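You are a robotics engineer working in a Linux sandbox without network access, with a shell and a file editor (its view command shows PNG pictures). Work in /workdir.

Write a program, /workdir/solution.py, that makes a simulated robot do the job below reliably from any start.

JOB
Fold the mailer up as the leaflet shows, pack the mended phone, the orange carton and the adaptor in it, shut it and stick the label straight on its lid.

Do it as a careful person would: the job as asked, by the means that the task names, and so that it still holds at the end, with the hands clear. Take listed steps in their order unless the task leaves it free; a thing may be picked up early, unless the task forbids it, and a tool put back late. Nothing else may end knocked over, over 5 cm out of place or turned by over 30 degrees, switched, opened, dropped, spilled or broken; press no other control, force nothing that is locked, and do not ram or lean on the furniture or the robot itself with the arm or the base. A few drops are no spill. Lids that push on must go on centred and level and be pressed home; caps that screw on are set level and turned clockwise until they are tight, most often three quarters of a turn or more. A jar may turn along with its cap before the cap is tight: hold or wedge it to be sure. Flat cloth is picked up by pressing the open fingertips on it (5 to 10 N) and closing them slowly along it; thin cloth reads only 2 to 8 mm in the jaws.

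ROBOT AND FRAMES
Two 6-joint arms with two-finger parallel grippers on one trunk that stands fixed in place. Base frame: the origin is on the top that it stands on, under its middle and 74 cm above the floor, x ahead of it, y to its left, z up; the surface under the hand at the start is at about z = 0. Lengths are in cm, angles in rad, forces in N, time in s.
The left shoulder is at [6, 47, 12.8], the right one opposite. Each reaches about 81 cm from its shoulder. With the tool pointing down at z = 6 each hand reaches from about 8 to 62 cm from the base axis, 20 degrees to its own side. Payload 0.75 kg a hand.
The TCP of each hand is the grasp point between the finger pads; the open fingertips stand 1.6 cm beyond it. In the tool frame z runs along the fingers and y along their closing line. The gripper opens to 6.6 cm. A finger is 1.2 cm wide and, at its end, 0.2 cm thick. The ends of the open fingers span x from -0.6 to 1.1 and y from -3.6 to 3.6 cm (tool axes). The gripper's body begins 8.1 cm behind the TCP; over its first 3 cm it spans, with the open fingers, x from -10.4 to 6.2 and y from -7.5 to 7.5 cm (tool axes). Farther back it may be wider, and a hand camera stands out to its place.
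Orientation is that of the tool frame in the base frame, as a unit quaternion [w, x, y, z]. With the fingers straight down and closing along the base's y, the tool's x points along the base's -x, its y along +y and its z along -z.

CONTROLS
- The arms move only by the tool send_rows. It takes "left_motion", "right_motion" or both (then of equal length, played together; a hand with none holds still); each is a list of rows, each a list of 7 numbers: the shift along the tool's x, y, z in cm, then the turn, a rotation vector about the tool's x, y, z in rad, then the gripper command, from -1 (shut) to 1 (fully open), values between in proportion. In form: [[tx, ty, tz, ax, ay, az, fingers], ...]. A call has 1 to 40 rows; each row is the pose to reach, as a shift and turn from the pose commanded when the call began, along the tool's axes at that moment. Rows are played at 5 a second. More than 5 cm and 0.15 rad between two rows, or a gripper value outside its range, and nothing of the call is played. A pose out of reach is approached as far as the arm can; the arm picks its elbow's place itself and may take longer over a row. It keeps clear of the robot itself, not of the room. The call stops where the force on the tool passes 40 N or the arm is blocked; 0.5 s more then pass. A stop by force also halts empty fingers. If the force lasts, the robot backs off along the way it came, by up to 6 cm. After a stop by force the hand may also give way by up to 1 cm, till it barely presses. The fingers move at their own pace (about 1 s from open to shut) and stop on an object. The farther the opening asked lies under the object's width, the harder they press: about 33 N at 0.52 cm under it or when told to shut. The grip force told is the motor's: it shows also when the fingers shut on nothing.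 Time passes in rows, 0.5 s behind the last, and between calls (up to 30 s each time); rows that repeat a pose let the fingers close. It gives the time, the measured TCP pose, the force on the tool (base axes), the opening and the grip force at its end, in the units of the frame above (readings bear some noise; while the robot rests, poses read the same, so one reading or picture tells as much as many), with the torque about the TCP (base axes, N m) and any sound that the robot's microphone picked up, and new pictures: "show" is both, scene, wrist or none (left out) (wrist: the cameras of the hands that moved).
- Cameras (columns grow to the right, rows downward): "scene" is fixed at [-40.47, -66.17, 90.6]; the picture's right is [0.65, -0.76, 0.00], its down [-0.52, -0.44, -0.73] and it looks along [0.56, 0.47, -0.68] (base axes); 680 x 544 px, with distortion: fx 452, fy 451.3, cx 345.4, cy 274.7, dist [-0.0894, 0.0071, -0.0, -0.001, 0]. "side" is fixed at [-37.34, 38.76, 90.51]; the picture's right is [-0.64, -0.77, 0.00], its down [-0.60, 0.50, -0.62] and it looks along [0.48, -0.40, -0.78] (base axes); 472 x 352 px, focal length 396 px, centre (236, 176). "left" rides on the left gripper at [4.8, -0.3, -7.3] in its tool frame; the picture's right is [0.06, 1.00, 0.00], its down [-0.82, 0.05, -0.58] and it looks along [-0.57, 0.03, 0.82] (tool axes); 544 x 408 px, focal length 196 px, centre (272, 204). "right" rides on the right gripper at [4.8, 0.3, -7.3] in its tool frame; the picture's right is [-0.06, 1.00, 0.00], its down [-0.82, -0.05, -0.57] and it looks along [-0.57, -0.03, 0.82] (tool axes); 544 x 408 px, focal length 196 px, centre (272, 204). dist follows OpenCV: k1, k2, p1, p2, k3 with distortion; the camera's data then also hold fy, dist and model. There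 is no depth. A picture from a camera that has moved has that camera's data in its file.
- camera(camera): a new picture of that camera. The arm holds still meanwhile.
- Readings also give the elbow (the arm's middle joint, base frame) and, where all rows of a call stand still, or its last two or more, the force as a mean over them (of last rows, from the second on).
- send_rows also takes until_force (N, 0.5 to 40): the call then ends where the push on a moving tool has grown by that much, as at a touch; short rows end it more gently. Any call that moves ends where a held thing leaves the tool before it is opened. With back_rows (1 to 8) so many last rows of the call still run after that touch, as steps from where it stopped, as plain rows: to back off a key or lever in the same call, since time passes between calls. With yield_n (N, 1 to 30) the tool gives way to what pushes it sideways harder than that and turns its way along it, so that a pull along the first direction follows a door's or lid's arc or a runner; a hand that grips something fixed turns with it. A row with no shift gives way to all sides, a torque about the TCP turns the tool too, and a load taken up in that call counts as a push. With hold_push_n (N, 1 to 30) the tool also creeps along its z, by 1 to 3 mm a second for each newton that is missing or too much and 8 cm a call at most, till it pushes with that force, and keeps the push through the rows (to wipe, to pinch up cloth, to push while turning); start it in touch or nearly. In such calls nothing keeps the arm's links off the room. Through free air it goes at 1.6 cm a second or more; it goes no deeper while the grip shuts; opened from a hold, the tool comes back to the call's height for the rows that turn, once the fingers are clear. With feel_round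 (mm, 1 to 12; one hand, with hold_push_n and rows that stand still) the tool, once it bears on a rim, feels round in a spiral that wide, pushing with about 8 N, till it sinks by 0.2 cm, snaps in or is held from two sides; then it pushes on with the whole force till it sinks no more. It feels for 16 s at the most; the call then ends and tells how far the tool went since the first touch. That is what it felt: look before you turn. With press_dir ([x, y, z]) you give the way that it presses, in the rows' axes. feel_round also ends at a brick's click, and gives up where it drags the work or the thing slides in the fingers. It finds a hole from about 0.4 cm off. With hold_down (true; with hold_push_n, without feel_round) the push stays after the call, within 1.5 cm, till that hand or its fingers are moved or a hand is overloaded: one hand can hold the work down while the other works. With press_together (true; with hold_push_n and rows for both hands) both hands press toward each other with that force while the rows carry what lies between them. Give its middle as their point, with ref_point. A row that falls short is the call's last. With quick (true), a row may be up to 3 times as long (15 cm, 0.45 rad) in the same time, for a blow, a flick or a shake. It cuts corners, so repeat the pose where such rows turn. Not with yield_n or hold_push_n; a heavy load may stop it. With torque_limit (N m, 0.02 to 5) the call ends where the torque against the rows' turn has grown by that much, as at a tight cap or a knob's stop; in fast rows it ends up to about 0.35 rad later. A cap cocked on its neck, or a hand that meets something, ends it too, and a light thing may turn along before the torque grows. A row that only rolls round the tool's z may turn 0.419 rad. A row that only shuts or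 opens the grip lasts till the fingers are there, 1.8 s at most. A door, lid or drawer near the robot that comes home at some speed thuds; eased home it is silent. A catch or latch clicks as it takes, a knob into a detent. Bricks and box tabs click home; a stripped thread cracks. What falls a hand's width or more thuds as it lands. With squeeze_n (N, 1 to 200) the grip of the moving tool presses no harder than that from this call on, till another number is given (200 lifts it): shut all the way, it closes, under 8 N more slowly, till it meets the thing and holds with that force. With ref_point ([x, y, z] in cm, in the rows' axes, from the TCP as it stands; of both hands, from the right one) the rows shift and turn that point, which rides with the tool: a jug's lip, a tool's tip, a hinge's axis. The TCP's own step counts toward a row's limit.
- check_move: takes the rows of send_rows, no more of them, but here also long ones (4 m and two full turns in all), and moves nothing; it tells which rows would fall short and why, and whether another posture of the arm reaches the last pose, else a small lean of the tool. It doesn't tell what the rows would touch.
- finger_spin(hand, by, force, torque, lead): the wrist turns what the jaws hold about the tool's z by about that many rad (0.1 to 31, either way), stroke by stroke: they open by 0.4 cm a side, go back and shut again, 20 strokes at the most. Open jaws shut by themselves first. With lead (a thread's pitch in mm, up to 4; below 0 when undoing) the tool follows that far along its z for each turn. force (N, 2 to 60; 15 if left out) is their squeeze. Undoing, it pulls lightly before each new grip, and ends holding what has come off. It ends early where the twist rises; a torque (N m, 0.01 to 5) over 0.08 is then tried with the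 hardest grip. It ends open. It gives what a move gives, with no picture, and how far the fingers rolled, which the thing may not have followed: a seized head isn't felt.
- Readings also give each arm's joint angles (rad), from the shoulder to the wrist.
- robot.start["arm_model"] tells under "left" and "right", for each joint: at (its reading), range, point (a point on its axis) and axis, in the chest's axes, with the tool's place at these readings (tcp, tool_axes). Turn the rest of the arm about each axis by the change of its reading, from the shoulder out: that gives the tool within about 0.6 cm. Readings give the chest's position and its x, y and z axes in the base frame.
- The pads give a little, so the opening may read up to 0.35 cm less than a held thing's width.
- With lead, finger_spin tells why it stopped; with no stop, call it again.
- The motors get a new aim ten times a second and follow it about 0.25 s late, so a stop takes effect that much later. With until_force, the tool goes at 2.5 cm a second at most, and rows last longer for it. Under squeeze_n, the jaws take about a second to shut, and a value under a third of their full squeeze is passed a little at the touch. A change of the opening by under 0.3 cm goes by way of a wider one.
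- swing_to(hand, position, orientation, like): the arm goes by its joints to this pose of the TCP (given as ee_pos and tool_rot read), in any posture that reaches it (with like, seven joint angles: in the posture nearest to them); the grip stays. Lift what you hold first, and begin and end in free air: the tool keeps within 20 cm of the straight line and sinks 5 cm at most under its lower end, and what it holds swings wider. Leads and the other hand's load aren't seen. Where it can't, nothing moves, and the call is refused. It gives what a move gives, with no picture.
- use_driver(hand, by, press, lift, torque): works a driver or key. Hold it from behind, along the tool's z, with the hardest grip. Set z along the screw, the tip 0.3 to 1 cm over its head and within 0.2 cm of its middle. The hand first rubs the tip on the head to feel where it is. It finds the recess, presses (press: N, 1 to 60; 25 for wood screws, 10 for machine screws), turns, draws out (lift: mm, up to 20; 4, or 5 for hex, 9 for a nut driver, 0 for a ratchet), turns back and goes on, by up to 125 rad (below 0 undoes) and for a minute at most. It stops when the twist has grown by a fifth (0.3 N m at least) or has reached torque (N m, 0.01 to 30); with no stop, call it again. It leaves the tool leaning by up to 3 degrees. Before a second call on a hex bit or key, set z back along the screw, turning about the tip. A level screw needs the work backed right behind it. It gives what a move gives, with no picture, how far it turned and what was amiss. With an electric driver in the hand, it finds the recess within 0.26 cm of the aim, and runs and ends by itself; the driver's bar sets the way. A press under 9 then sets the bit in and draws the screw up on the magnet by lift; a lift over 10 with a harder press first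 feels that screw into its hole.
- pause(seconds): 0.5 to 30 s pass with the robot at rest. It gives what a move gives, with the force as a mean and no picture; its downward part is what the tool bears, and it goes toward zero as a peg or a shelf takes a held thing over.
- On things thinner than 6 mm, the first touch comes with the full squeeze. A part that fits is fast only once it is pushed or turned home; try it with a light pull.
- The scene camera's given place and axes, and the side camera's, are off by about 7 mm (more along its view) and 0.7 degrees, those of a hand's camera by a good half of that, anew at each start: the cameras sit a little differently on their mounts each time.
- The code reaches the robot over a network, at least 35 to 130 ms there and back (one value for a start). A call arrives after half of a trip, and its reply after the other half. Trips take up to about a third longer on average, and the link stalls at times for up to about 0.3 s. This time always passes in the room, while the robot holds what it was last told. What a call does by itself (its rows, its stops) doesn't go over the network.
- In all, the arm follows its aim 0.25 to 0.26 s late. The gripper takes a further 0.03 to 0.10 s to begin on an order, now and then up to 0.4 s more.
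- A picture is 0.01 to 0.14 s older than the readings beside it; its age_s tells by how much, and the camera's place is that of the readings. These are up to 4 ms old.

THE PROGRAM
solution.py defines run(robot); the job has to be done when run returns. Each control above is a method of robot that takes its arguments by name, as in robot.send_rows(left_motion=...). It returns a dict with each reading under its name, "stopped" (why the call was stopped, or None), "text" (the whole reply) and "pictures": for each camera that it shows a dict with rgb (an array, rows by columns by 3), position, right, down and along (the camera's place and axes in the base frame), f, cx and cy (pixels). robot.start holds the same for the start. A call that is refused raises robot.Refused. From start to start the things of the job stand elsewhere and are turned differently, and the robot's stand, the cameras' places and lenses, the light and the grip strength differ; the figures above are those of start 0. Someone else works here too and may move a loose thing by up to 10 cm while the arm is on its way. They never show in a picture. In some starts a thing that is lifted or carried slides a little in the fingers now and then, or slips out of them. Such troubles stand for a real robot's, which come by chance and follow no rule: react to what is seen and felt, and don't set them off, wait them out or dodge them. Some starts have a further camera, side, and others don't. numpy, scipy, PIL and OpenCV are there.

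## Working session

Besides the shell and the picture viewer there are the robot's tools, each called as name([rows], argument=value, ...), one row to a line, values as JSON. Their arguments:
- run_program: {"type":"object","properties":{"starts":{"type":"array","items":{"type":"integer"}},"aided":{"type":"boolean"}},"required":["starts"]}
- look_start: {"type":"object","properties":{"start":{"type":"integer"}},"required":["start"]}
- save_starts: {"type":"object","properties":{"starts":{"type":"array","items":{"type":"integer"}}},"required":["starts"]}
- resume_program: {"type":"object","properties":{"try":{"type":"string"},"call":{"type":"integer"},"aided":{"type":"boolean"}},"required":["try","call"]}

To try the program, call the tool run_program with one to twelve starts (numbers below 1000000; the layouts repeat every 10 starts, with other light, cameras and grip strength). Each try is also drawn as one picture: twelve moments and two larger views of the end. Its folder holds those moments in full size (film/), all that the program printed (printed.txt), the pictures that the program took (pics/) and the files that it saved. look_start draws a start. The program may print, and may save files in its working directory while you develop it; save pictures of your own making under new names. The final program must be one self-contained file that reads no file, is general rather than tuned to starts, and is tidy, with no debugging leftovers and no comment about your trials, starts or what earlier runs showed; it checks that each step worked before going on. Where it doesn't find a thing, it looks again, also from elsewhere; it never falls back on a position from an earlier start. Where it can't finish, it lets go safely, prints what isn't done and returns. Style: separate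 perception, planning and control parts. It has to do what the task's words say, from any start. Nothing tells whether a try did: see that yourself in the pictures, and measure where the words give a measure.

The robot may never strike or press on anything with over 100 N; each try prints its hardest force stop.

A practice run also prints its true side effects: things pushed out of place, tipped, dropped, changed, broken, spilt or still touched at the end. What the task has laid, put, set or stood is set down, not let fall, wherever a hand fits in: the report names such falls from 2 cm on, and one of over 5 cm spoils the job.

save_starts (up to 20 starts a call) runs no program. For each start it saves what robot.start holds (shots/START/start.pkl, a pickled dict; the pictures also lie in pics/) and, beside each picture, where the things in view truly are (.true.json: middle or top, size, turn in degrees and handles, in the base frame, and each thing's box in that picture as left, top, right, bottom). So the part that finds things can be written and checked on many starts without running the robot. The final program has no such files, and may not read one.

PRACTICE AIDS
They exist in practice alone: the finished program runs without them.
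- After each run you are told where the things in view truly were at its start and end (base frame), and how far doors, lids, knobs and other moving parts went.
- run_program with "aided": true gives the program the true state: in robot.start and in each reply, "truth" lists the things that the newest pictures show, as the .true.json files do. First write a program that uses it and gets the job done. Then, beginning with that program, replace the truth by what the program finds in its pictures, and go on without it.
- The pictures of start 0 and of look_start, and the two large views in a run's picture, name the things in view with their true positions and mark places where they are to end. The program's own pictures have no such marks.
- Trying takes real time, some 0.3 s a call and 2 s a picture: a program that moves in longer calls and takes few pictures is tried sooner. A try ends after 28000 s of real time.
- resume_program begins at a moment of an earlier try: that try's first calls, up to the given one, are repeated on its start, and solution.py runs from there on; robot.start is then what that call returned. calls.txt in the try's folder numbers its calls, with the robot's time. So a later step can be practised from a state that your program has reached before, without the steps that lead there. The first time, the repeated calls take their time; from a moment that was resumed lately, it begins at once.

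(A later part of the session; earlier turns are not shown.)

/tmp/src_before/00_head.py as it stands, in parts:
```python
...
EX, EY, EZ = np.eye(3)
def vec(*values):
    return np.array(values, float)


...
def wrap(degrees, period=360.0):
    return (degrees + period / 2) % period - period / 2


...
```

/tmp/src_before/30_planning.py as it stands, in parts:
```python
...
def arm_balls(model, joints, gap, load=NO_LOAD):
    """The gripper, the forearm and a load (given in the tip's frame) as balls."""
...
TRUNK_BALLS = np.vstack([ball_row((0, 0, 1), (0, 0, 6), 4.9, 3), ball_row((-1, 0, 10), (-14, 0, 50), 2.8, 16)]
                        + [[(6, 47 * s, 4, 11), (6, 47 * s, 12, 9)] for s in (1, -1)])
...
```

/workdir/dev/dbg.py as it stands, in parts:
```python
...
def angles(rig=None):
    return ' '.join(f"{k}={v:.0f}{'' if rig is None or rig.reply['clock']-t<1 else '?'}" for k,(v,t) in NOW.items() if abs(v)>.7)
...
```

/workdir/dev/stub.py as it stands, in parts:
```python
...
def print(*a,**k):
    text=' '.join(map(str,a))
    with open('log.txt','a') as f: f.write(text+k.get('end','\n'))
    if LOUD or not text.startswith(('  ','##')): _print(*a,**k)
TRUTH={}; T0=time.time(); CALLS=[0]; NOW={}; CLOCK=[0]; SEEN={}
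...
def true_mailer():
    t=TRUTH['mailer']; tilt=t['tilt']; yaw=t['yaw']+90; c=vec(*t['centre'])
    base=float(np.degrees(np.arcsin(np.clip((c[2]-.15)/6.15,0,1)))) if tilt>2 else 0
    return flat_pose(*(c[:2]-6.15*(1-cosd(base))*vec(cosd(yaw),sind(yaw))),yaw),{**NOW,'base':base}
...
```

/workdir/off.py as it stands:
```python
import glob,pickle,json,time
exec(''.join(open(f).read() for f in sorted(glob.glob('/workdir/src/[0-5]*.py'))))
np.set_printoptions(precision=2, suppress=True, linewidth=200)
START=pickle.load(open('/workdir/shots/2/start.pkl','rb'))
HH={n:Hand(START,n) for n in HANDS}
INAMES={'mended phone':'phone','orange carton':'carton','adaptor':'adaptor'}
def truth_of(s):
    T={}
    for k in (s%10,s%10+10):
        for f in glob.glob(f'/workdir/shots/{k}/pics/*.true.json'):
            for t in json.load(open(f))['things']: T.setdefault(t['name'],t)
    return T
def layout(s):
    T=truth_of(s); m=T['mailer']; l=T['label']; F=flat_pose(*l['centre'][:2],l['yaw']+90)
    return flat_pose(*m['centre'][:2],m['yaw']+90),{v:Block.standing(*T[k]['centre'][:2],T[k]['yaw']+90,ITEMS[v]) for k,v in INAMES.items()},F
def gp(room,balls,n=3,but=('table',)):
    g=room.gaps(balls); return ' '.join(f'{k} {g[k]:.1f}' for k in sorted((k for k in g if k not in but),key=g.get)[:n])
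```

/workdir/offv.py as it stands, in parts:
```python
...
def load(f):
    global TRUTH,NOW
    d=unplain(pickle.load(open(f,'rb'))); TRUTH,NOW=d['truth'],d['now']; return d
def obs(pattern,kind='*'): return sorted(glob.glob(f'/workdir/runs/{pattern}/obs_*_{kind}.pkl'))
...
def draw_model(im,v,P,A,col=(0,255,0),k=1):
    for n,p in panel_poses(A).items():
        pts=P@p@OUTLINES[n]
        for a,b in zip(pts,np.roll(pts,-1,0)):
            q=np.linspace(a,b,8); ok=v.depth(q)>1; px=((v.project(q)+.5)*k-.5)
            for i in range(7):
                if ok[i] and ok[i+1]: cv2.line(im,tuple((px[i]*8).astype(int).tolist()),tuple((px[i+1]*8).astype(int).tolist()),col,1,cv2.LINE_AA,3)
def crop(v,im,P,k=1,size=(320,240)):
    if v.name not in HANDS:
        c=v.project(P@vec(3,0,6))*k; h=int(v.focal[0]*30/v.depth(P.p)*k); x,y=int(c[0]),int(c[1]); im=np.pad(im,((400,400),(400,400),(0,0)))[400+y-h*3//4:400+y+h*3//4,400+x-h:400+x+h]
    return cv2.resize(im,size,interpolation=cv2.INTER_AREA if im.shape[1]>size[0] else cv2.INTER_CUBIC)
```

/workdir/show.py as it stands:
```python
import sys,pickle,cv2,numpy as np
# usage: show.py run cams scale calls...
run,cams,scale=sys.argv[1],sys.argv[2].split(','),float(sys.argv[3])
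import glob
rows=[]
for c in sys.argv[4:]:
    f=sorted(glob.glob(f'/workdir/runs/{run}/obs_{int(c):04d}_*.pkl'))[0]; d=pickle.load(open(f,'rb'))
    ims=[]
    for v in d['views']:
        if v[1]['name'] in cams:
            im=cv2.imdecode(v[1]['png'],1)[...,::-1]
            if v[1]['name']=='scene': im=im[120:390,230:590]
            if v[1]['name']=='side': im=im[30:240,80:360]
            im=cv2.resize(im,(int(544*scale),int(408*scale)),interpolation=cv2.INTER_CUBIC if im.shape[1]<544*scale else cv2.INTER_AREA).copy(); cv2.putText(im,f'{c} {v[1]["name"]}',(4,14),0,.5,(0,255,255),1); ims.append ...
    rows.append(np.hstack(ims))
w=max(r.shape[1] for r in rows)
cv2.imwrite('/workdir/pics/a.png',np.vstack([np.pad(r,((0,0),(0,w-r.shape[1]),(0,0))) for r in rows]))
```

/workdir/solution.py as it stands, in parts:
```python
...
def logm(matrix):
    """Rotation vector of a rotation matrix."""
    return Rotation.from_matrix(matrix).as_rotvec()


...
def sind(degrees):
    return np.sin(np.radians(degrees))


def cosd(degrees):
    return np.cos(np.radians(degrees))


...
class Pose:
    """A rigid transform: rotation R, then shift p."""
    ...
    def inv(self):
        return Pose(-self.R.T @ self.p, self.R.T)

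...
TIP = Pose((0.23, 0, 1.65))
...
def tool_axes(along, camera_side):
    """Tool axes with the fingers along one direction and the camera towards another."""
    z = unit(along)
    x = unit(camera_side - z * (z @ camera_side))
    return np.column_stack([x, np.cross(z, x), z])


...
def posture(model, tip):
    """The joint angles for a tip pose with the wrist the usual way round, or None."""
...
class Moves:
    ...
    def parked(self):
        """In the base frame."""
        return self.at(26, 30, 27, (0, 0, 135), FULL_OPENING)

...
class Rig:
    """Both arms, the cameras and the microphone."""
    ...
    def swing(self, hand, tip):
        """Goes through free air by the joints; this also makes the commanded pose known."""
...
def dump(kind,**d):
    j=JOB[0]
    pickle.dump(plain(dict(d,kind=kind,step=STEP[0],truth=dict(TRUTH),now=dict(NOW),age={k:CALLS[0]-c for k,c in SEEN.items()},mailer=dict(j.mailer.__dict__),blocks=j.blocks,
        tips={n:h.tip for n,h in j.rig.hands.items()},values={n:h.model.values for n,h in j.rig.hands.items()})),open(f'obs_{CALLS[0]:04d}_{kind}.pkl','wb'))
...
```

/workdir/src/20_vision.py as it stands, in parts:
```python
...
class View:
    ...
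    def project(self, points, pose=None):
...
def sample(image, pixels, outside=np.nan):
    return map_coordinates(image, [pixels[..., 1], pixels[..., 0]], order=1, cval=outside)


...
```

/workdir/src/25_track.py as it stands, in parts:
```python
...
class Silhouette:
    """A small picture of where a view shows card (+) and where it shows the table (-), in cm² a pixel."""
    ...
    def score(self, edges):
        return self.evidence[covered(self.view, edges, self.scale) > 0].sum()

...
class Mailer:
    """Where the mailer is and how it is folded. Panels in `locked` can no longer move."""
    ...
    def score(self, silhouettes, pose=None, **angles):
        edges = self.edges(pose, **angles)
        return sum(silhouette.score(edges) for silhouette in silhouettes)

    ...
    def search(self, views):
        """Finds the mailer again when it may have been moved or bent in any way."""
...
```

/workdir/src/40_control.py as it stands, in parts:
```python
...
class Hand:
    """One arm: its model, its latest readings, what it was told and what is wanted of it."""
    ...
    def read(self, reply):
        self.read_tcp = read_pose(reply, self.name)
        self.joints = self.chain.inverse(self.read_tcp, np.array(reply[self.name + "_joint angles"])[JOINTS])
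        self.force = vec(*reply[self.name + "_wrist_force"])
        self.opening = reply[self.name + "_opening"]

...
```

```bash
cd /workdir && cat src/25_track.py; python3 show.py 111_start123 scene,side,left,right 0.6 333 340; cp pics/a.png pics/b.png; python3 show.py 111_start127 left 1 492
```

```text
# ---- the mailer, in any state of folding ----

TABLE_CORNERS = np.array([(-3, -60, 0), (56, -60, 0), (56, 58, 0), (-3, 58, 0)], float)
NAMES = list(PANELS)


def lineage(name):
    return [name] + lineage(PANELS[name][0]) if name else []


# Which panels a crease carries, and for each edge point the panel next to it in the flat blank.
CARRIES = np.array([[crease in lineage(name) for name in NAMES] for crease in NAMES])
EDGE_PROBES = EDGE_POINTS + 0.7 * EDGE_OUTWARD
EDGE_NEIGHBOUR = np.argmin([beside_panel(name, EDGE_PROBES) for name in NAMES], axis=0)


def fill_outline(image, view, points, scale):
    """Paints a flat polygon, given by many points on its outline."""
    pixels = view.project(points[view.depth(points) > 0.5])
    if len(pixels) > 2:
        cv2.fillPoly(image, [(((pixels + 0.5) / scale - 0.5) * 8).astype(np.int32)], 1, shift=3)


def covered(view, edges, scale=1):
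    """The pixels that show the mailer, given its edge points."""
    mask = np.zeros((view.red.shape[0] // scale, view.red.shape[1] // scale), np.uint8)
    for points in np.split(edges, np.flatnonzero(np.diff(EDGE_OWNER)) + 1):
        fill_outline(mask, view, points, scale)
    return mask


class Silhouette:
    """A small picture of where a view shows card (+) and where it shows the table (-), in cm² a pixel."""

    def __init__(self, view):
        self.view = view
        self.scale, self.area = (4, 0.08) if view.name in HANDS else (2, 0.25)
        height, width = view.red.shape
        before_table = np.zeros((height, width), np.uint8)
        rim = np.linspace(TABLE_CORNERS, np.roll(TABLE_CORNERS, -1, 0), 150, axis=1).reshape(-1, 3)
        fill_outline(before_table, view, rim, 1)
        evidence = (view.card & (view.yellow < 0.5)) * np.float32(before_table) - view.table
        self.evidence = self.area * cv2.resize(evidence, (width // self.scale, height // self.scale), interpolation=cv2.INTER_AREA)

    def score(self, edges):
        return self.evidence[covered(self.view, edges, self.scale) > 0].sum()

    def misfit(self, edges):
        """The area that is clearly not as these edges say."""
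        mask, margin = covered(self.view, edges, self.scale), np.ones((3, 3))
        return (np.maximum(-self.evidence, 0)[cv2.erode(mask, margin) > 0].sum()
                + np.maximum(cv2.erode(self.evidence, margin), 0)[cv2.dilate(mask, margin) == 0].sum())


class Shape:
    """The mailer's edges and creases in the base frame."""

    def __init__(self, pose, angles):
        self.poses = [pose @ panel for panel in panel_poses(angles).values()]
        self.turns, self.shifts = np.array([p.R for p in self.poses]), np.array([p.p for p in self.poses])
        self.points = self.carry(EDGE_POINTS, EDGE_OWNER)
        self.along, self.outward = (self.carry(v, EDGE_OWNER) - self.shifts[EDGE_OWNER] for v in (EDGE_ALONG, EDGE_OUTWARD))
        self.across = self.turns[EDGE_OWNER, :, 2]

    def carry(self, points, panels):
        return np.einsum("nij,nj->ni", self.turns[panels], points) + self.shifts[panels]

    def visible(self, eye):
        """Which edge points are neither on a flat crease nor behind a panel."""
        seen = ON_RIM | (np.linalg.norm(self.carry(EDGE_PROBES, EDGE_NEIGHBOUR) - self.carry(EDGE_PROBES, EDGE_OWNER), axis=1) > 0.3)
        for name, pose in zip(NAMES, self.poses):
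            start, ends = pose.inv() @ eye - CARD / 2 * EZ, pose.inv() @ self.points - CARD / 2 * EZ
            behind = ends[:, 2] * np.sign(start[2]) < -0.1
            hits = start + (ends[behind] - start) * (start[2] / (start[2] - ends[behind, 2]))[:, None]
            seen[behind] &= beside_panel(name, hits) > 0
        return seen

    def motions(self):
        """How each edge point moves for a degree more in each crease."""
        creases = [(pose @ vec(*point, CARD / 2), pose.R @ vec(*axis, 0)) for pose, (_, point, axis, _) in zip(self.poses, PANELS.values())]
        return np.array([np.radians(np.cross(axis, self.points - point)) * carries[EDGE_OWNER, None]
                         for (point, axis), carries in zip(creases, CARRIES)])


def match_edges(view, camera, shape, reach):
    """Looks for the mailer's edges within `reach` cm of where they should be.

    Gives the numbers of the points found, the direction in which each tells
    something, how far off it is that way, and its trust.
    """
    chosen = np.flatnonzero(shape.visible(camera.p) & (view.depth(shape.points, camera) > 3))
    points, along, outward, across = (v[chosen] for v in (shape.points, shape.along, shape.outward, shape.across))
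    rays = points - camera.p
    way = np.cross(along, rays)
    way *= (np.sign((way * outward).sum(1)) / np.linalg.norm(way, axis=1))[:, None]
    points = points + across * CARD / 2 * np.sign((way * across).sum(1))[:, None]
    pixels, normal = view.normals(points, along, way, camera)
    per_cm = ((view.project(points + 0.05 * way, camera) - pixels) * normal).sum(1) / 0.05
    pitch = np.maximum(0.5, per_cm * reach / 24)
    steps = np.arange(-30, 31)
    line = pixels[:, None] + normal[:, None] * (pitch[:, None] * steps)[..., None]
    not_red, light = sample(view.not_red, line, 0), np.log(sample(view.red, line, 1))
    card, table = sample(np.float32(view.card), line, 0) > 0.5, sample(np.float32(view.table), line, 0) > 0.5
    outline = (not_red[:, 4:-8] - not_red[:, 8:-4]) * (card[:, :-12] & table[:, 12:])
    shading = np.minimum(np.abs(light[:, 4:-8] - light[:, 8:-4]), 0.3) * (card[:, :-12] & card[:, 12:])
    near = np.exp(-0.5 * (pitch[:, None] * steps[6:-6] / np.maximum(per_cm * reach, 2)[:, None]) ** 4)
    step, strength = best_step(np.maximum(outline, shading) * near, steps[6:-6])
    trust = np.where((outline * near).max(1, initial=0) > 0.2, 1.0, 0.3) * (strength > 0.08) / (0.1 ** 2 + (0.6 / per_cm) ** 2)
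    keep = (trust > 0) & (np.linalg.norm(np.cross(along, rays), axis=1) > 0.3 * np.linalg.norm(rays, axis=1))
    return chosen[keep], way[keep], (step * pitch / per_cm)[keep], trust[keep]


def fit_shape(views, pose, angles, spreads, reaches=(1.5, 1.0, 0.6, 0.4, 0.3)):
    """Pose and angles that fit the pictures' edges best. Each camera may be a little off, too."""
    camera_spreads = [np.repeat((0.12, 0.004) if view.name in HANDS else (0.06, 0.0005), 3) for view in views]
    prior = np.diag(np.concatenate([(1.5, 1.5, 0.1, 0.01, 0.01, 0.08), [spreads[name] for name in NAMES], *camera_spreads]) ** -2.0)
    start, count = np.array([angles.get(name, 0.0) for name in NAMES]), 6 + len(NAMES)
    x = np.zeros(len(prior))
    for reach in reaches:
        place = pose.nudged(x[:6])
        shape = Shape(place, dict(zip(NAMES, start + x[6:count])))
        motions, rows = shape.motions(), []
        for k, view in enumerate(views):
            own = slice(count + 6 * k, count + 6 * k + 6)
            camera = view.pose.nudged(x[own])
            found, way, off, trust = match_edges(view, camera, shape, reach)
            jac = np.zeros((len(found), len(x)))
            jac[:, :6] = np.c_[way, np.cross(shape.points[found] - place.p, way)]
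            jac[:, 6:count] = np.einsum("kni,ni->nk", motions[:, found], way)
            jac[:, own] = -np.c_[way, np.cross(shape.points[found] - camera.p, way)]
            rows.append((jac, off, trust))
        jac, off, trust = (np.concatenate(column) for column in zip(*rows))
        step = np.zeros(len(x))
        for tolerance in (reach, 0.6 * reach, 0.4 * reach, 0.4 * reach):
            weight = 0.3 * trust / (1 + ((off - jac @ step) / tolerance) ** 2) ** 2 / (1 + (reach / 0.6) ** 2)
            step = np.linalg.solve(jac.T @ (jac * weight[:, None]) + prior, jac.T @ (weight * off) - prior @ x)
        x += step
    place = pose.nudged(x[:6])
    return flat_pose(*place.p[:2], place.yaw), dict(zip(NAMES, start + x[6:count]))


# The angles that a panel may have when nothing holds it, and the shapes (top, inner wall) that a side may spring back to.
FREE_ANGLES = {"back": (0, 100), "front": (0, 100), "base": (0, 30), "lid": (-10, 95), "tuck": (0, 100),
               **{name + side: span for side in SIDES for name, span in (("frontear", (0, 110)), ("backear", (-65, 110)), ("wing", (0, 110)))}}
CURLS = [(0, 0), (12, 8), (25, 25), (45, 58)]


class Mailer:
    """Where the mailer is and how it is folded. Panels in `locked` can no longer move."""

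    def __init__(self):
        self.pose, self.angles, self.locked = None, {}, set()
        self.usual_misfit = np.inf

    def lock(self, **angles):
        self.angles.update(angles)
        self.locked.update(angles)

    def is_near(self, place, distance, degrees):
        return np.linalg.norm(self.pose.p - place.p) < distance and abs(wrap(self.pose.yaw - place.yaw)) < degrees

    def edges(self, pose=None, **angles):
        return (pose or self.pose) @ folded_edges({**self.angles, **angles})

    def score(self, silhouettes, pose=None, **angles):
        edges = self.edges(pose, **angles)
        return sum(silhouette.score(edges) for silhouette in silhouettes)

    def misfit(self, silhouettes):
        return np.mean([each.misfit(self.edges()) for each in silhouettes if each.view.name not in HANDS])

    def choose(self, silhouettes, options):
        """Takes other angles where they explain the pictures clearly better."""
        def merit(angles):
            change = sum(abs(angle - self.angles.get(name, 0.0)) for name, angle in angles.items())
            return self.score(silhouettes, **angles) - min(change / 4, 8)

        self.angles.update(max([{}] + [angles for angles in options if self.locked.isdisjoint(angles)], key=merit))

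    def sweep(self, silhouettes, name, low, high):
        self.choose(silhouettes, [{name: angle} for angle in np.arange(low, high, 5.0)])

    def slide(self, silhouettes):
        """Takes another place where that explains the pictures clearly better."""
        for step in (5, 2.5, 2.5, 1.2, 1.2):
            places = [self.pose @ flat_pose(*step * vec(x, y, 3 * yaw)) for x, y, yaw in product((0, -1, 1), repeat=3)]
            self.pose = max(places, key=lambda place: self.score(silhouettes, place) + 4 * (place is places[0]))

    def refine(self, views, loose=()):
        spreads = {name: 0.3 if name in self.locked else 10 if name in loose else 2.5 for name in NAMES}
        self.pose, angles = fit_shape(views, self.pose, self.angles, spreads)
        self.angles.update({name: angle for name, angle in angles.items() if name not in self.locked})

    def track(self, views, expected):
        """Follows the mailer over a move that should have left the `expected` angles."""
        silhouettes = [Silhouette(view) for view in views]
        before = {name: self.angles.get(name, 0.0) for name in expected}
        self.angles.update(expected)
        self.refine(views, expected)
        for name in sorted(expected, key=NAMES.index):
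            self.sweep(silhouettes, name, min(before[name], expected[name]) - 10, max(before[name], expected[name]) + 20)
        self.refine(views, expected)
        if self.misfit(silhouettes) > self.usual_misfit + 12:
            self.search(views)
        self.usual_misfit = self.misfit(silhouettes)

    def search(self, views):
        """Finds the mailer again when it may have been moved or bent in any way."""
        silhouettes = [Silhouette(view) for view in views]
        for _ in range(2):
            self.slide(silhouettes)
            for s in SIDES:
                self.choose(silhouettes, [{"outer" + s: outer, "top" + s: top, "inner" + s: inner}
                                          for outer in range(0, 76, 15) for top, inner in CURLS])
            for name, span in FREE_ANGLES.items():
                self.sweep(silhouettes, name, *span)
            self.refine(views, NAMES)
        self.usual_misfit = self.misfit(silhouettes)
```

View /workdir/pics/b.png

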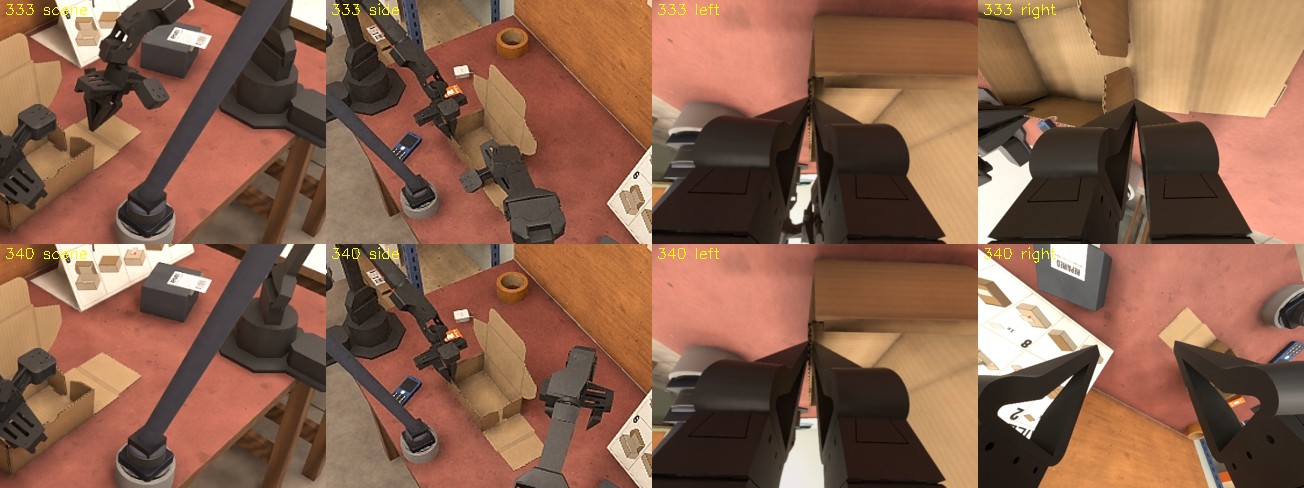

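View /workdir/pics/a.png

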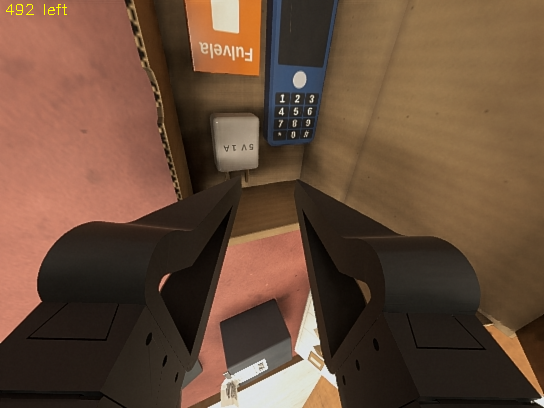

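```bash
cd /workdir && cat > /tmp/q1.py <<'EOF'
exec(open('/workdir/offv.py').read())
f=obs('111_start123','track'); d=load([g for g in f if '0333' in g][0]); P,A=true_mailer(); M=Mailer(); M.__dict__.update(d['mailer']); M.angles['frontearR']=90
ims=[]
for v in d['views']:
    s=Silhouette(v); print(v.name,[round(float(M.score([s],frontearR=a)-M.score([s],frontearR=90)),1) for a in (0,15,30,45,60,75,105)])
    im=v.rgb[...,::-1].copy(); e=cv2.resize(s.evidence/s.area,v.red.shape[::-1],interpolation=cv2.INTER_NEAREST)
    im[e>.5]=im[e>.5]//2+np.uint8([0,100,0]); draw_model(im,v,M.pose,{**M.angles,'frontearR':0},(255,0,0)); ims.append(crop(v,im,P,size=(544,408)))
cv2.imwrite('/workdir/pics/a.png',np.vstack([np.hstack(ims[:2]),np.hstack(ims[2:])]))
for r in sorted(glob.glob('/workdir/runs/1[01]*_start*/log.txt')):
    L=open(r).read(); m=re.findall(r'c(\d+) .*\n   lies_in_box (\w+) \[(.*)\]',L)
    if len(m)<3: continue
    d=load(obs(r.split('/')[-2],'track')[0].rsplit('_',2)[0]+f'_{int(m[2][0]):04d}_track.pkl'); v=[v for v in d['views'] if v.name=='left'][0]; P,A=true_mailer()
    c=vec(*TRUTH['adaptor']['centre'])+EZ; px=v.project(c+np.random.uniform(-1.3,1.3,(200,3))*[1,1,0]); fl=v.project(P@(vec(-1.5,-1,.3)+np.random.uniform(-.5,.5,(200,3))*[1,1,0]))
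    print(r.split('/')[-2],[x[2] for x in m],'adaptor yellow %.2f red %.0f notred %.2f'%tuple(np.median(sample(i,px)) for i in (v.yellow,v.red,v.not_red)),'floor %.2f %.0f'%tuple(np.median(sample(i,fl)) for i in (v.yellow,v.red)))
EOF
python3 /tmp/q1.py
```

```text
scene [0.0, 0.0, 0.0, 0.0, 0.0, 0.0, 0.0]
side [0.0, 0.0, 0.0, 0.0, 0.0, 0.0, 0.0]
left [-0.6, -0.2, -0.2, -0.2, -0.1, 0.0, 0.0]
right [11.5, 7.7, 3.2, 0.5, 0.0, 0.0, 0.0]
105_start110 ['0.89', '0.59', '0.44'] adaptor yellow -0.04 red 220 notred 1.00 floor 0.16 130
105_start111 ['0.86', '0.57', '0.45'] adaptor yellow -0.06 red 190 notred 1.00 floor 0.17 107
105_start115 ['0.85', '0.6', '0.47'] adaptor yellow -0.05 red 184 notred 1.00 floor 0.17 101
105_start118 ['0.82', '0.59', '0.32'] adaptor yellow -0.04 red 177 notred 0.85 floor 0.18 90
111_start122 ['0.85', '0.54', '0.37'] adaptor yellow -0.05 red 205 notred 0.96 floor 0.17 117
111_start126 ['0.83', '0.55', '0.52'] adaptor yellow -0.06 red 200 notred 1.00 floor 0.17 110
111_start127 ['0.82', '0.58', '0.22', '0.2'] adaptor yellow -0.04 red 160 notred 1.00 floor 0.18 121
```

View /workdir/pics/a.png

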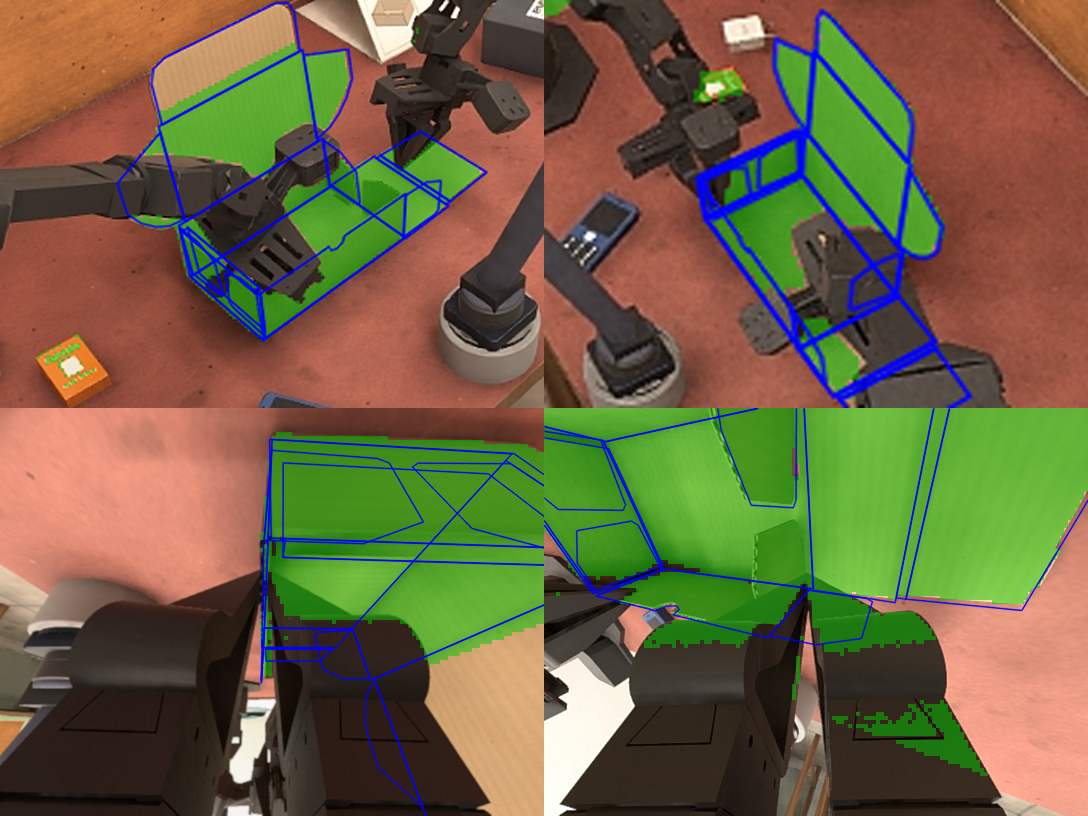

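```bash
cd /workdir && cat dev/e_track.py; cat src/[0-5]*.py > solution.py; cat >> solution.py <<'EOF'
import pickle
def run(robot):
    rig=Rig(robot); rnd=np.random.default_rng(0); out=[]
    for h in rig.hands.values(): rig.swing(h,h.moves.parked()[0])
    h=rig.hands['left']
    for k in range(160):
        az=rnd.uniform(-110,10); yaw=az+rnd.uniform(60,300); z=rnd.uniform(.3,7); R=tool_axes(-EZ,vec(cosd(yaw),sind(yaw),0))
        tips=[Pose((6+r*cosd(az),47+r*sind(az),z),R) for r in np.linspace(27,10,39)]
        if posture(h.model,tips[0]) is None: continue
        rows=[]
        for t in tips:
            s=h.aim.inv()@t@TIP.inv(); rows.append([*s.p.tolist(),*logm(s.R).tolist(),1.0])
        r=robot.check_move(left_motion=rows); out.append((az,yaw,z,R,r['text']))
    pickle.dump((robot.start,out),open('probe.pkl','wb'))
EOF
```

```text
exec(open('/workdir/offv.py').read())
import sys
from multiprocessing import Pool
cv2.setNumThreads(1)
def seq(a):
    run,cams=a; out=[]; M=None
    for f in obs(run,'track')+[]:
        d=load(f); P,A=true_mailer(); views=[v for v in d['views'] if v.name in cams]
        if M is None: M=Mailer(); M.__dict__.update(d['mailer'])
        else:
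            # changes the job made to the prior since the last observation
            M.pose=M.pose@last[0].inv()@d['mailer']['pose']
            for k,x in d['mailer']['angles'].items():
                if abs(x-last[1].get(k,0))>.01: M.angles[k]=x
        t=time.time(); q=M.track(views,*d['args']); t=time.time()-t; last=(P,A)
        e=(P.inv()@M.pose); bad={k:round(M.angles[k]-x) for k,x in A.items() if abs(M.angles[k]-x)>THR and d['age'].get([n for n,s in SHORT.items() if s==k][0] if k!='base' else 'mailer',99)<4}
        out.append((tag(f),d['step'][:18],e.p[:2],e.yaw,bad,q,t))
        if np.linalg.norm(e.p[:2])>1.5 or any(abs(x)>25 for x in bad.values()): M.pose,M.angles=P,dict(A)
    return out
THR=7
cams=sys.argv[1].split(',')
with Pool(2) as p: R=p.map(seq,[(r,cams) for r in sys.argv[2:]],1)
for out in R:
    for t,s,e,y,bad,q,dt in out:
        if np.linalg.norm(e)>.35 or abs(y)>1.6 or bad or q>QT if (QT:=12) else 0: print(t[4:],s,e.round(1),round(y,1),' '.join(f'{k}{x:+d}' for k,x in bad.items()),'q',round(q))
    E=np.array([[*o[2],o[3],o[5],o[6]] for o in out]); print('==',out[0][0],len(out),'median',np.median(E,0),'mad',np.median(abs(E[:,:3]),0))
```

run_program(starts=[124], aided=true)

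```text
start 124: the program ran to its end; ended at 15 s after 162 calls; force stops 0; side effects: none; picture: runs/112_start124/film.png
truly, at the start (base frame, cm): mailer middle [17.5, -6.2, 0.2], turned -90.0 degrees; mended phone middle [5.6, 23.2, 0.8], turned -80.0 degrees; mailer inside top [17.9, -6.2, 0.3], turned -90.0 degrees; orange carton middle [15.2, 32.7, 0.8], turned -48.0 degrees; adaptor middle [33.2, 15.6, 1.1], turned -78.0 degrees; label middle [29.4, -33.5, 7.5], turned -90.0 degrees; mailer lid middle [36.8, -6.2, 0.2], turned to -0.0 degrees (shut 90.0, open 0.0); mailer back wall middle [27.3, -6.2, 0.2], turned to -0.0 degrees (shut 90.0, open 0.0); mailer right lid wing middle [36.8, -18.0, 0.2], turned to 0.0 degrees (shut 90.0, open 0.0); mailer tuck flap middle [46.0, -6.2, 0.2], turned to -0.0 degrees (shut 90.0, open 0.0); mailer right back ear middle [27.1, -18.9, 0.2], turned to 0.0 degrees (shut 90.0, open 0.0); mailer left lid wing middle [36.8, 5.7, 0.2], turned to 0.0 degrees (shut 90.0, open 0.0); mailer left back ear middle [27.1, 6.6, 0.2], turned to 0.0 degrees (shut 90.0, open 0.0); mailer left inner wall middle [17.6, 15.5, 0.2], turned to 0.0 degrees (shut 90.0, open 0.0); mailer left wall top middle [17.6, 11.6, 0.2], turned to 0.0 degrees (shut 90.0, open 0.0); mailer left outer wall middle [17.6, 7.7, 0.2], turned to 0.0 degrees (shut 90.0, open 0.0)
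truly, at the end (base frame, cm): mailer middle [17.5, -6.2, 0.2], turned -90.0 degrees; mended phone middle [5.6, 23.2, 0.8], turned -80.0 degrees; mailer inside top [17.9, -6.2, 0.3], turned -90.0 degrees; orange carton middle [15.2, 32.7, 0.8], turned -48.0 degrees; adaptor middle [33.2, 15.6, 1.1], turned -78.0 degrees; label middle [29.4, -33.5, 7.5], turned -90.0 degrees; label feeder middle [33.2, -33.4, 3.8], turned -90.0 degrees; mailer right inner wall middle [17.5, -27.8, 0.2], turned to 0.0 degrees (shut 90.0, open 0.0); mailer right wall top middle [17.5, -23.9, 0.2], turned to 0.0 degrees (shut 90.0, open 0.0); mailer right back ear middle [27.1, -18.9, 0.2], turned to 0.0 degrees (shut 90.0, open 0.0); mailer right outer wall middle [17.5, -20.1, 0.2], turned to 0.0 degrees (shut 90.0, open 0.0); mailer right lid wing middle [36.8, -18.0, 0.2], turned to 0.0 degrees (shut 90.0, open 0.0); mailer left inner wall middle [17.6, 15.5, 0.2], turned to 0.0 degrees (shut 90.0, open 0.0); mailer left wall top middle [17.6, 11.6, 0.2], turned to 0.0 degrees (shut 90.0, open 0.0); mailer right front ear middle [8.0, -18.9, 0.2], turned to -0.0 degrees (shut 90.0, open 0.0); mailer left back ear middle [27.1, 6.6, 0.2], turned to 0.0 degrees (shut 90.0, open 0.0)
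truly, parts that move: mailer lid turns from 90 (shut) to 0 (open) degrees: -0 at the start, -0 to -0 on the way, -0 at the end; mailer back wall turns from 90 (shut) to 0 (open) degrees: -0 at the start, -0 to -0 on the way, -0 at the end; mailer right lid wing turns from 90 (shut) to 0 (open) degrees: 0 at the start, 0 to 0 on the way, 0 at the end; mailer tuck flap turns from 90 (shut) to 0 (open) degrees: -0 at the start, -0 to -0 on the way, -0 at the end; mailer right back ear turns from 90 (shut) to 0 (open) degrees: 0 at the start, 0 to 0 on the way, 0 at the end; mailer left lid wing turns from 90 (shut) to 0 (open) degrees: 0 at the start, 0 to 0 on the way, 0 at the end; mailer left back ear turns from 90 (shut) to 0 (open) degrees: 0 at the start, 0 to 0 on the way, 0 at the end; mailer left inner wall turns from 90 (shut) to 0 (open) degrees: 0 at the start, 0 to 0 on the way, 0 at the end
```

```bash
cd /workdir && cat > /tmp/p4.py <<'EOF'
exec(open('/workdir/off.py').read())
import collections
S,out=pickle.load(open('/workdir/runs/112_start124/probe.pkl','rb'))
h=Hand(S,'left'); rs=np.linspace(27,10,39); why=collections.Counter(); rows=[]
for az,yaw,z,R,text in out:
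    m=re.search(r'\(row (\d+): ([^;]*);',text)
    why[m and m.group(2)[:50]]+=1
    if not m: continue
    k=int(m.group(1)); r=rs[k-1]+.2
    tip=Pose((6+r*cosd(az),47+r*sind(az),z),R); q=posture(h.model,tip)
    if q is None or 'meet' not in m.group(2): continue
    B=arm_balls(h.model,q,6.6); D=cdist(B[:,:3],TRUNK_BALLS[:,:3])-B[:,3:]-TRUNK_BALLS[:,3]; i,j=np.unravel_index(D.argmin(),D.shape)
    rows.append((wrap(yaw-az-180),z,r,az,D.min(),i,j,np.hypot(*(B[i,:2]-(6,47)))-B[i,3],B[i,2],m.group(2)[-6:]))
print(why)
for r in sorted(rows)[::2]: print('cam %4.0f z %.1f r %.1f az %4.0f gap %.1f ball %d trunk %d radial %.1f at z %.1f %s'%r)
EOF
python3 /tmp/p4.py
```

```text
Counter({"the arm would meet the robot's body": 160})
cam -119 z 2.5 r 17.4 az  -99 gap 1.2 ball 28 trunk 20 radial 10.1 at z 13.7 s body
cam -117 z 5.1 r 16.5 az  -43 gap 0.9 ball 28 trunk 20 radial 9.1 at z 16.3 s body
cam -103 z 6.1 r 16.0 az -101 gap 0.5 ball 28 trunk 20 radial 8.2 at z 17.3 s body
cam -100 z 2.7 r 17.4 az  -23 gap 0.7 ball 28 trunk 20 radial 9.5 at z 13.9 s body
cam  -99 z 2.9 r 17.4 az  -23 gap 0.7 ball 28 trunk 20 radial 9.5 at z 14.1 s body
cam  -97 z 2.9 r 17.4 az  -42 gap 0.7 ball 28 trunk 20 radial 9.5 at z 14.1 s body
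cam  -90 z 6.1 r 15.6 az    3 gap 0.2 ball 28 trunk 20 radial 7.8 at z 17.3 s body
cam  -81 z 6.2 r 16.0 az -107 gap 0.5 ball 34 trunk 20 radial 8.1 at z 17.4 s body
cam  -74 z 6.8 r 15.6 az  -40 gap 0.4 ball 34 trunk 20 radial 7.6 at z 18.0 s body
cam  -73 z 3.8 r 16.9 az  -41 gap 0.4 ball 34 trunk 20 radial 9.0 at z 15.0 s body
cam  -72 z 3.7 r 16.5 az    3 gap -0.0 ball 34 trunk 20 radial 8.5 at z 14.9 s body
cam  -66 z 1.1 r 16.9 az   -3 gap 0.1 ball 34 trunk 20 radial 9.1 at z 12.3 s body
cam  -65 z 4.5 r 16.0 az   -3 gap -0.1 ball 34 trunk 20 radial 8.3 at z 15.7 s body
cam  -61 z 4.1 r 16.5 az -101 gap 0.4 ball 34 trunk 20 radial 8.9 at z 15.3 s body
cam  -58 z 1.3 r 17.4 az  -53 gap 0.9 ball 34 trunk 20 radial 9.9 at z 12.5 s body
cam  -56 z 5.9 r 14.7 az    9 gap -0.3 ball 34 trunk 20 radial 7.4 at z 17.1 s body
cam  -55 z 6.1 r 14.7 az  -73 gap -0.1 ball 34 trunk 20 radial 7.5 at z 17.3 s body
cam  -49 z 5.4 r 15.6 az  -26 gap 0.7 ball 34 trunk 20 radial 8.7 at z 16.6 s body
cam  -48 z 4.8 r 15.6 az  -40 gap 0.6 ball 34 trunk 20 radial 8.8 at z 16.0 s body
cam  -44 z 1.5 r 16.0 az    9 gap 0.4 ball 21 trunk 19 radial 10.8 at z 7.9 s body
cam  -41 z 1.5 r 16.9 az  -26 gap 1.4 ball 21 trunk 19 radial 11.8 at z 7.9 s body
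cam  -38 z 1.9 r 16.5 az   -2 gap 1.3 ball 21 trunk 19 radial 11.6 at z 8.3 s body
cam  -32 z 0.8 r 15.6 az -109 gap 0.5 ball 21 trunk 19 radial 11.1 at z 7.2 s body
cam  -29 z 3.2 r 14.7 az -103 gap 0.2 ball 41 trunk 20 radial 9.2 at z 12.9 s body
cam  -28 z 7.0 r 13.3 az  -36 gap 0.0 ball 41 trunk 20 radial 7.9 at z 16.7 s body
cam  -27 z 0.7 r 15.1 az  -89 gap 0.3 ball 41 trunk 19 radial 9.5 at z 10.4 s body
cam  -22 z 0.3 r 14.7 az  -96 gap -0.5 ball 41 trunk 19 radial 8.9 at z 10.0 s body
cam  -20 z 5.9 r 13.3 az  -11 gap -0.9 ball 41 trunk 20 radial 7.4 at z 15.6 s body
cam  -19 z 0.5 r 14.2 az  -74 gap -0.9 ball 41 trunk 19 radial 8.2 at z 10.2 s body
cam  -18 z 0.6 r 13.8 az  -48 gap -1.3 ball 41 trunk 19 radial 7.8 at z 10.3 s body
cam  -15 z 4.2 r 13.3 az  -20 gap -1.6 ball 41 trunk 20 radial 7.2 at z 13.9 s body
cam  -11 z 2.9 r 13.3 az  -97 gap -1.9 ball 41 trunk 20 radial 7.1 at z 12.6 s body
cam   -9 z 2.2 r 12.4 az  -48 gap -2.9 ball 41 trunk 20 radial 6.1 at z 11.9 s body
cam   -6 z 6.1 r 12.0 az   -0 gap -2.4 ball 41 trunk 20 radial 5.6 at z 15.8 s body
cam   -5 z 1.9 r 13.8 az  -11 gap -1.6 ball 41 trunk 20 radial 7.4 at z 11.6 s body
cam   -1 z 1.4 r 12.9 az  -34 gap -2.5 ball 41 trunk 20 radial 6.5 at z 11.1 s body
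cam    1 z 5.3 r 12.0 az    7 gap -2.8 ball 41 trunk 20 radial 5.6 at z 15.0 s body
cam    3 z 2.6 r 12.9 az   -4 gap -2.5 ball 41 trunk 20 radial 6.5 at z 12.3 s body
cam    6 z 2.4 r 12.4 az  -23 gap -2.9 ball 41 trunk 20 radial 6.1 at z 12.1 s body
cam   12 z 1.6 r 12.9 az -101 gap -2.3 ball 41 trunk 20 radial 6.7 at z 11.3 s body
cam   15 z 2.2 r 13.8 az  -13 gap -1.4 ball 41 trunk 20 radial 7.6 at z 11.9 s body
cam   17 z 2.5 r 14.2 az  -67 gap -0.8 ball 41 trunk 20 radial 8.2 at z 12.2 s body
cam   19 z 3.9 r 12.4 az  -90 gap -2.4 ball 41 trunk 20 radial 6.5 at z 13.6 s body
cam   20 z 0.6 r 14.7 az   -2 gap -0.4 ball 41 trunk 19 radial 8.7 at z 10.3 s body
cam   21 z 5.2 r 12.9 az  -27 gap -1.5 ball 41 trunk 20 radial 7.0 at z 14.9 s body
cam   21 z 1.1 r 15.1 az  -59 gap 0.3 ball 41 trunk 19 radial 9.2 at z 10.8 s body
cam   22 z 2.4 r 15.1 az    7 gap 0.3 ball 41 trunk 20 radial 9.3 at z 12.1 s body
cam   25 z 6.7 r 13.3 az  -41 gap -0.3 ball 41 trunk 20 radial 7.7 at z 16.4 s body
cam   31 z 6.5 r 12.4 az  -97 gap -0.8 ball 41 trunk 20 radial 7.2 at z 16.2 s body
cam   33 z 5.6 r 13.3 az  -86 gap -0.3 ball 41 trunk 20 radial 8.2 at z 15.3 s body
cam   41 z 4.6 r 13.8 az  -95 gap -0.5 ball 39 trunk 20 radial 7.8 at z 15.8 s body
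cam   44 z 5.8 r 15.1 az    2 gap 0.9 ball 39 trunk 20 radial 8.7 at z 17.0 s body
cam   47 z 5.0 r 14.2 az  -83 gap -0.5 ball 39 trunk 20 radial 7.7 at z 16.2 s body
cam   53 z 0.4 r 16.9 az -107 gap 0.5 ball 20 trunk 19 radial 11.2 at z 6.8 s body
cam   55 z 3.9 r 16.5 az  -37 gap 0.7 ball 39 trunk 20 radial 9.2 at z 15.1 s body
cam   56 z 5.1 r 15.6 az  -60 gap 0.1 ball 39 trunk 20 radial 8.3 at z 16.3 s body
cam   62 z 4.9 r 15.1 az  -10 gap -0.6 ball 39 trunk 20 radial 7.5 at z 16.1 s body
cam   66 z 5.8 r 15.6 az -102 gap 0.1 ball 39 trunk 20 radial 7.8 at z 17.0 s body
cam   69 z 5.7 r 16.0 az  -25 gap 0.3 ball 39 trunk 20 radial 8.1 at z 16.9 s body
cam   75 z 4.8 r 15.6 az   -4 gap -0.6 ball 39 trunk 20 radial 7.6 at z 16.0 s body
cam   75 z 6.4 r 15.6 az -108 gap 0.2 ball 39 trunk 20 radial 7.6 at z 17.6 s body
cam   76 z 1.8 r 17.4 az  -49 gap 0.4 ball 39 trunk 20 radial 9.4 at z 13.0 s body
cam   76 z 4.5 r 16.0 az  -60 gap -0.3 ball 39 trunk 20 radial 8.1 at z 15.7 s body
cam   77 z 2.9 r 16.9 az   -8 gap 0.2 ball 39 trunk 20 radial 9.0 at z 14.1 s body
cam   78 z 4.9 r 16.0 az  -54 gap -0.1 ball 39 trunk 20 radial 8.1 at z 16.1 s body
cam   81 z 5.5 r 15.6 az    8 gap -0.2 ball 39 trunk 20 radial 7.6 at z 16.7 s body
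cam   82 z 0.7 r 17.4 az -102 gap 0.4 ball 39 trunk 20 radial 9.4 at z 11.9 s body
cam   84 z 1.3 r 17.4 az  -39 gap 0.5 ball 39 trunk 20 radial 9.5 at z 12.5 s body
cam   87 z 4.1 r 16.5 az  -87 gap 0.2 ball 39 trunk 20 radial 8.7 at z 15.3 s body
cam   90 z 0.7 r 16.5 az  -81 gap -0.3 ball 33 trunk 20 radial 8.7 at z 11.9 s body
cam   93 z 6.6 r 15.6 az  -52 gap 0.4 ball 33 trunk 20 radial 7.7 at z 17.8 s body
cam   96 z 0.9 r 17.4 az  -52 gap 0.5 ball 33 trunk 20 radial 9.5 at z 12.1 s body
cam   98 z 4.1 r 16.5 az  -63 gap 0.1 ball 33 trunk 20 radial 8.6 at z 15.3 s body
cam  100 z 1.2 r 17.4 az  -18 gap 0.5 ball 33 trunk 20 radial 9.5 at z 12.4 s body
cam  102 z 5.3 r 16.0 az    5 gap 0.2 ball 33 trunk 20 radial 8.2 at z 16.5 s body
cam  107 z 1.4 r 16.9 az  -87 gap 0.2 ball 33 trunk 20 radial 9.1 at z 12.6 s body
cam  111 z 5.7 r 15.6 az  -88 gap 0.1 ball 33 trunk 20 radial 7.9 at z 16.9 s body
cam  113 z 4.8 r 16.0 az  -87 gap 0.2 ball 33 trunk 20 radial 8.5 at z 16.0 s body
cam  114 z 5.5 r 16.0 az  -51 gap 0.6 ball 33 trunk 20 radial 8.5 at z 16.7 s body
cam  115 z 6.7 r 15.1 az   -6 gap 0.2 ball 16 trunk 20 radial 9.1 at z 13.1 s body
```

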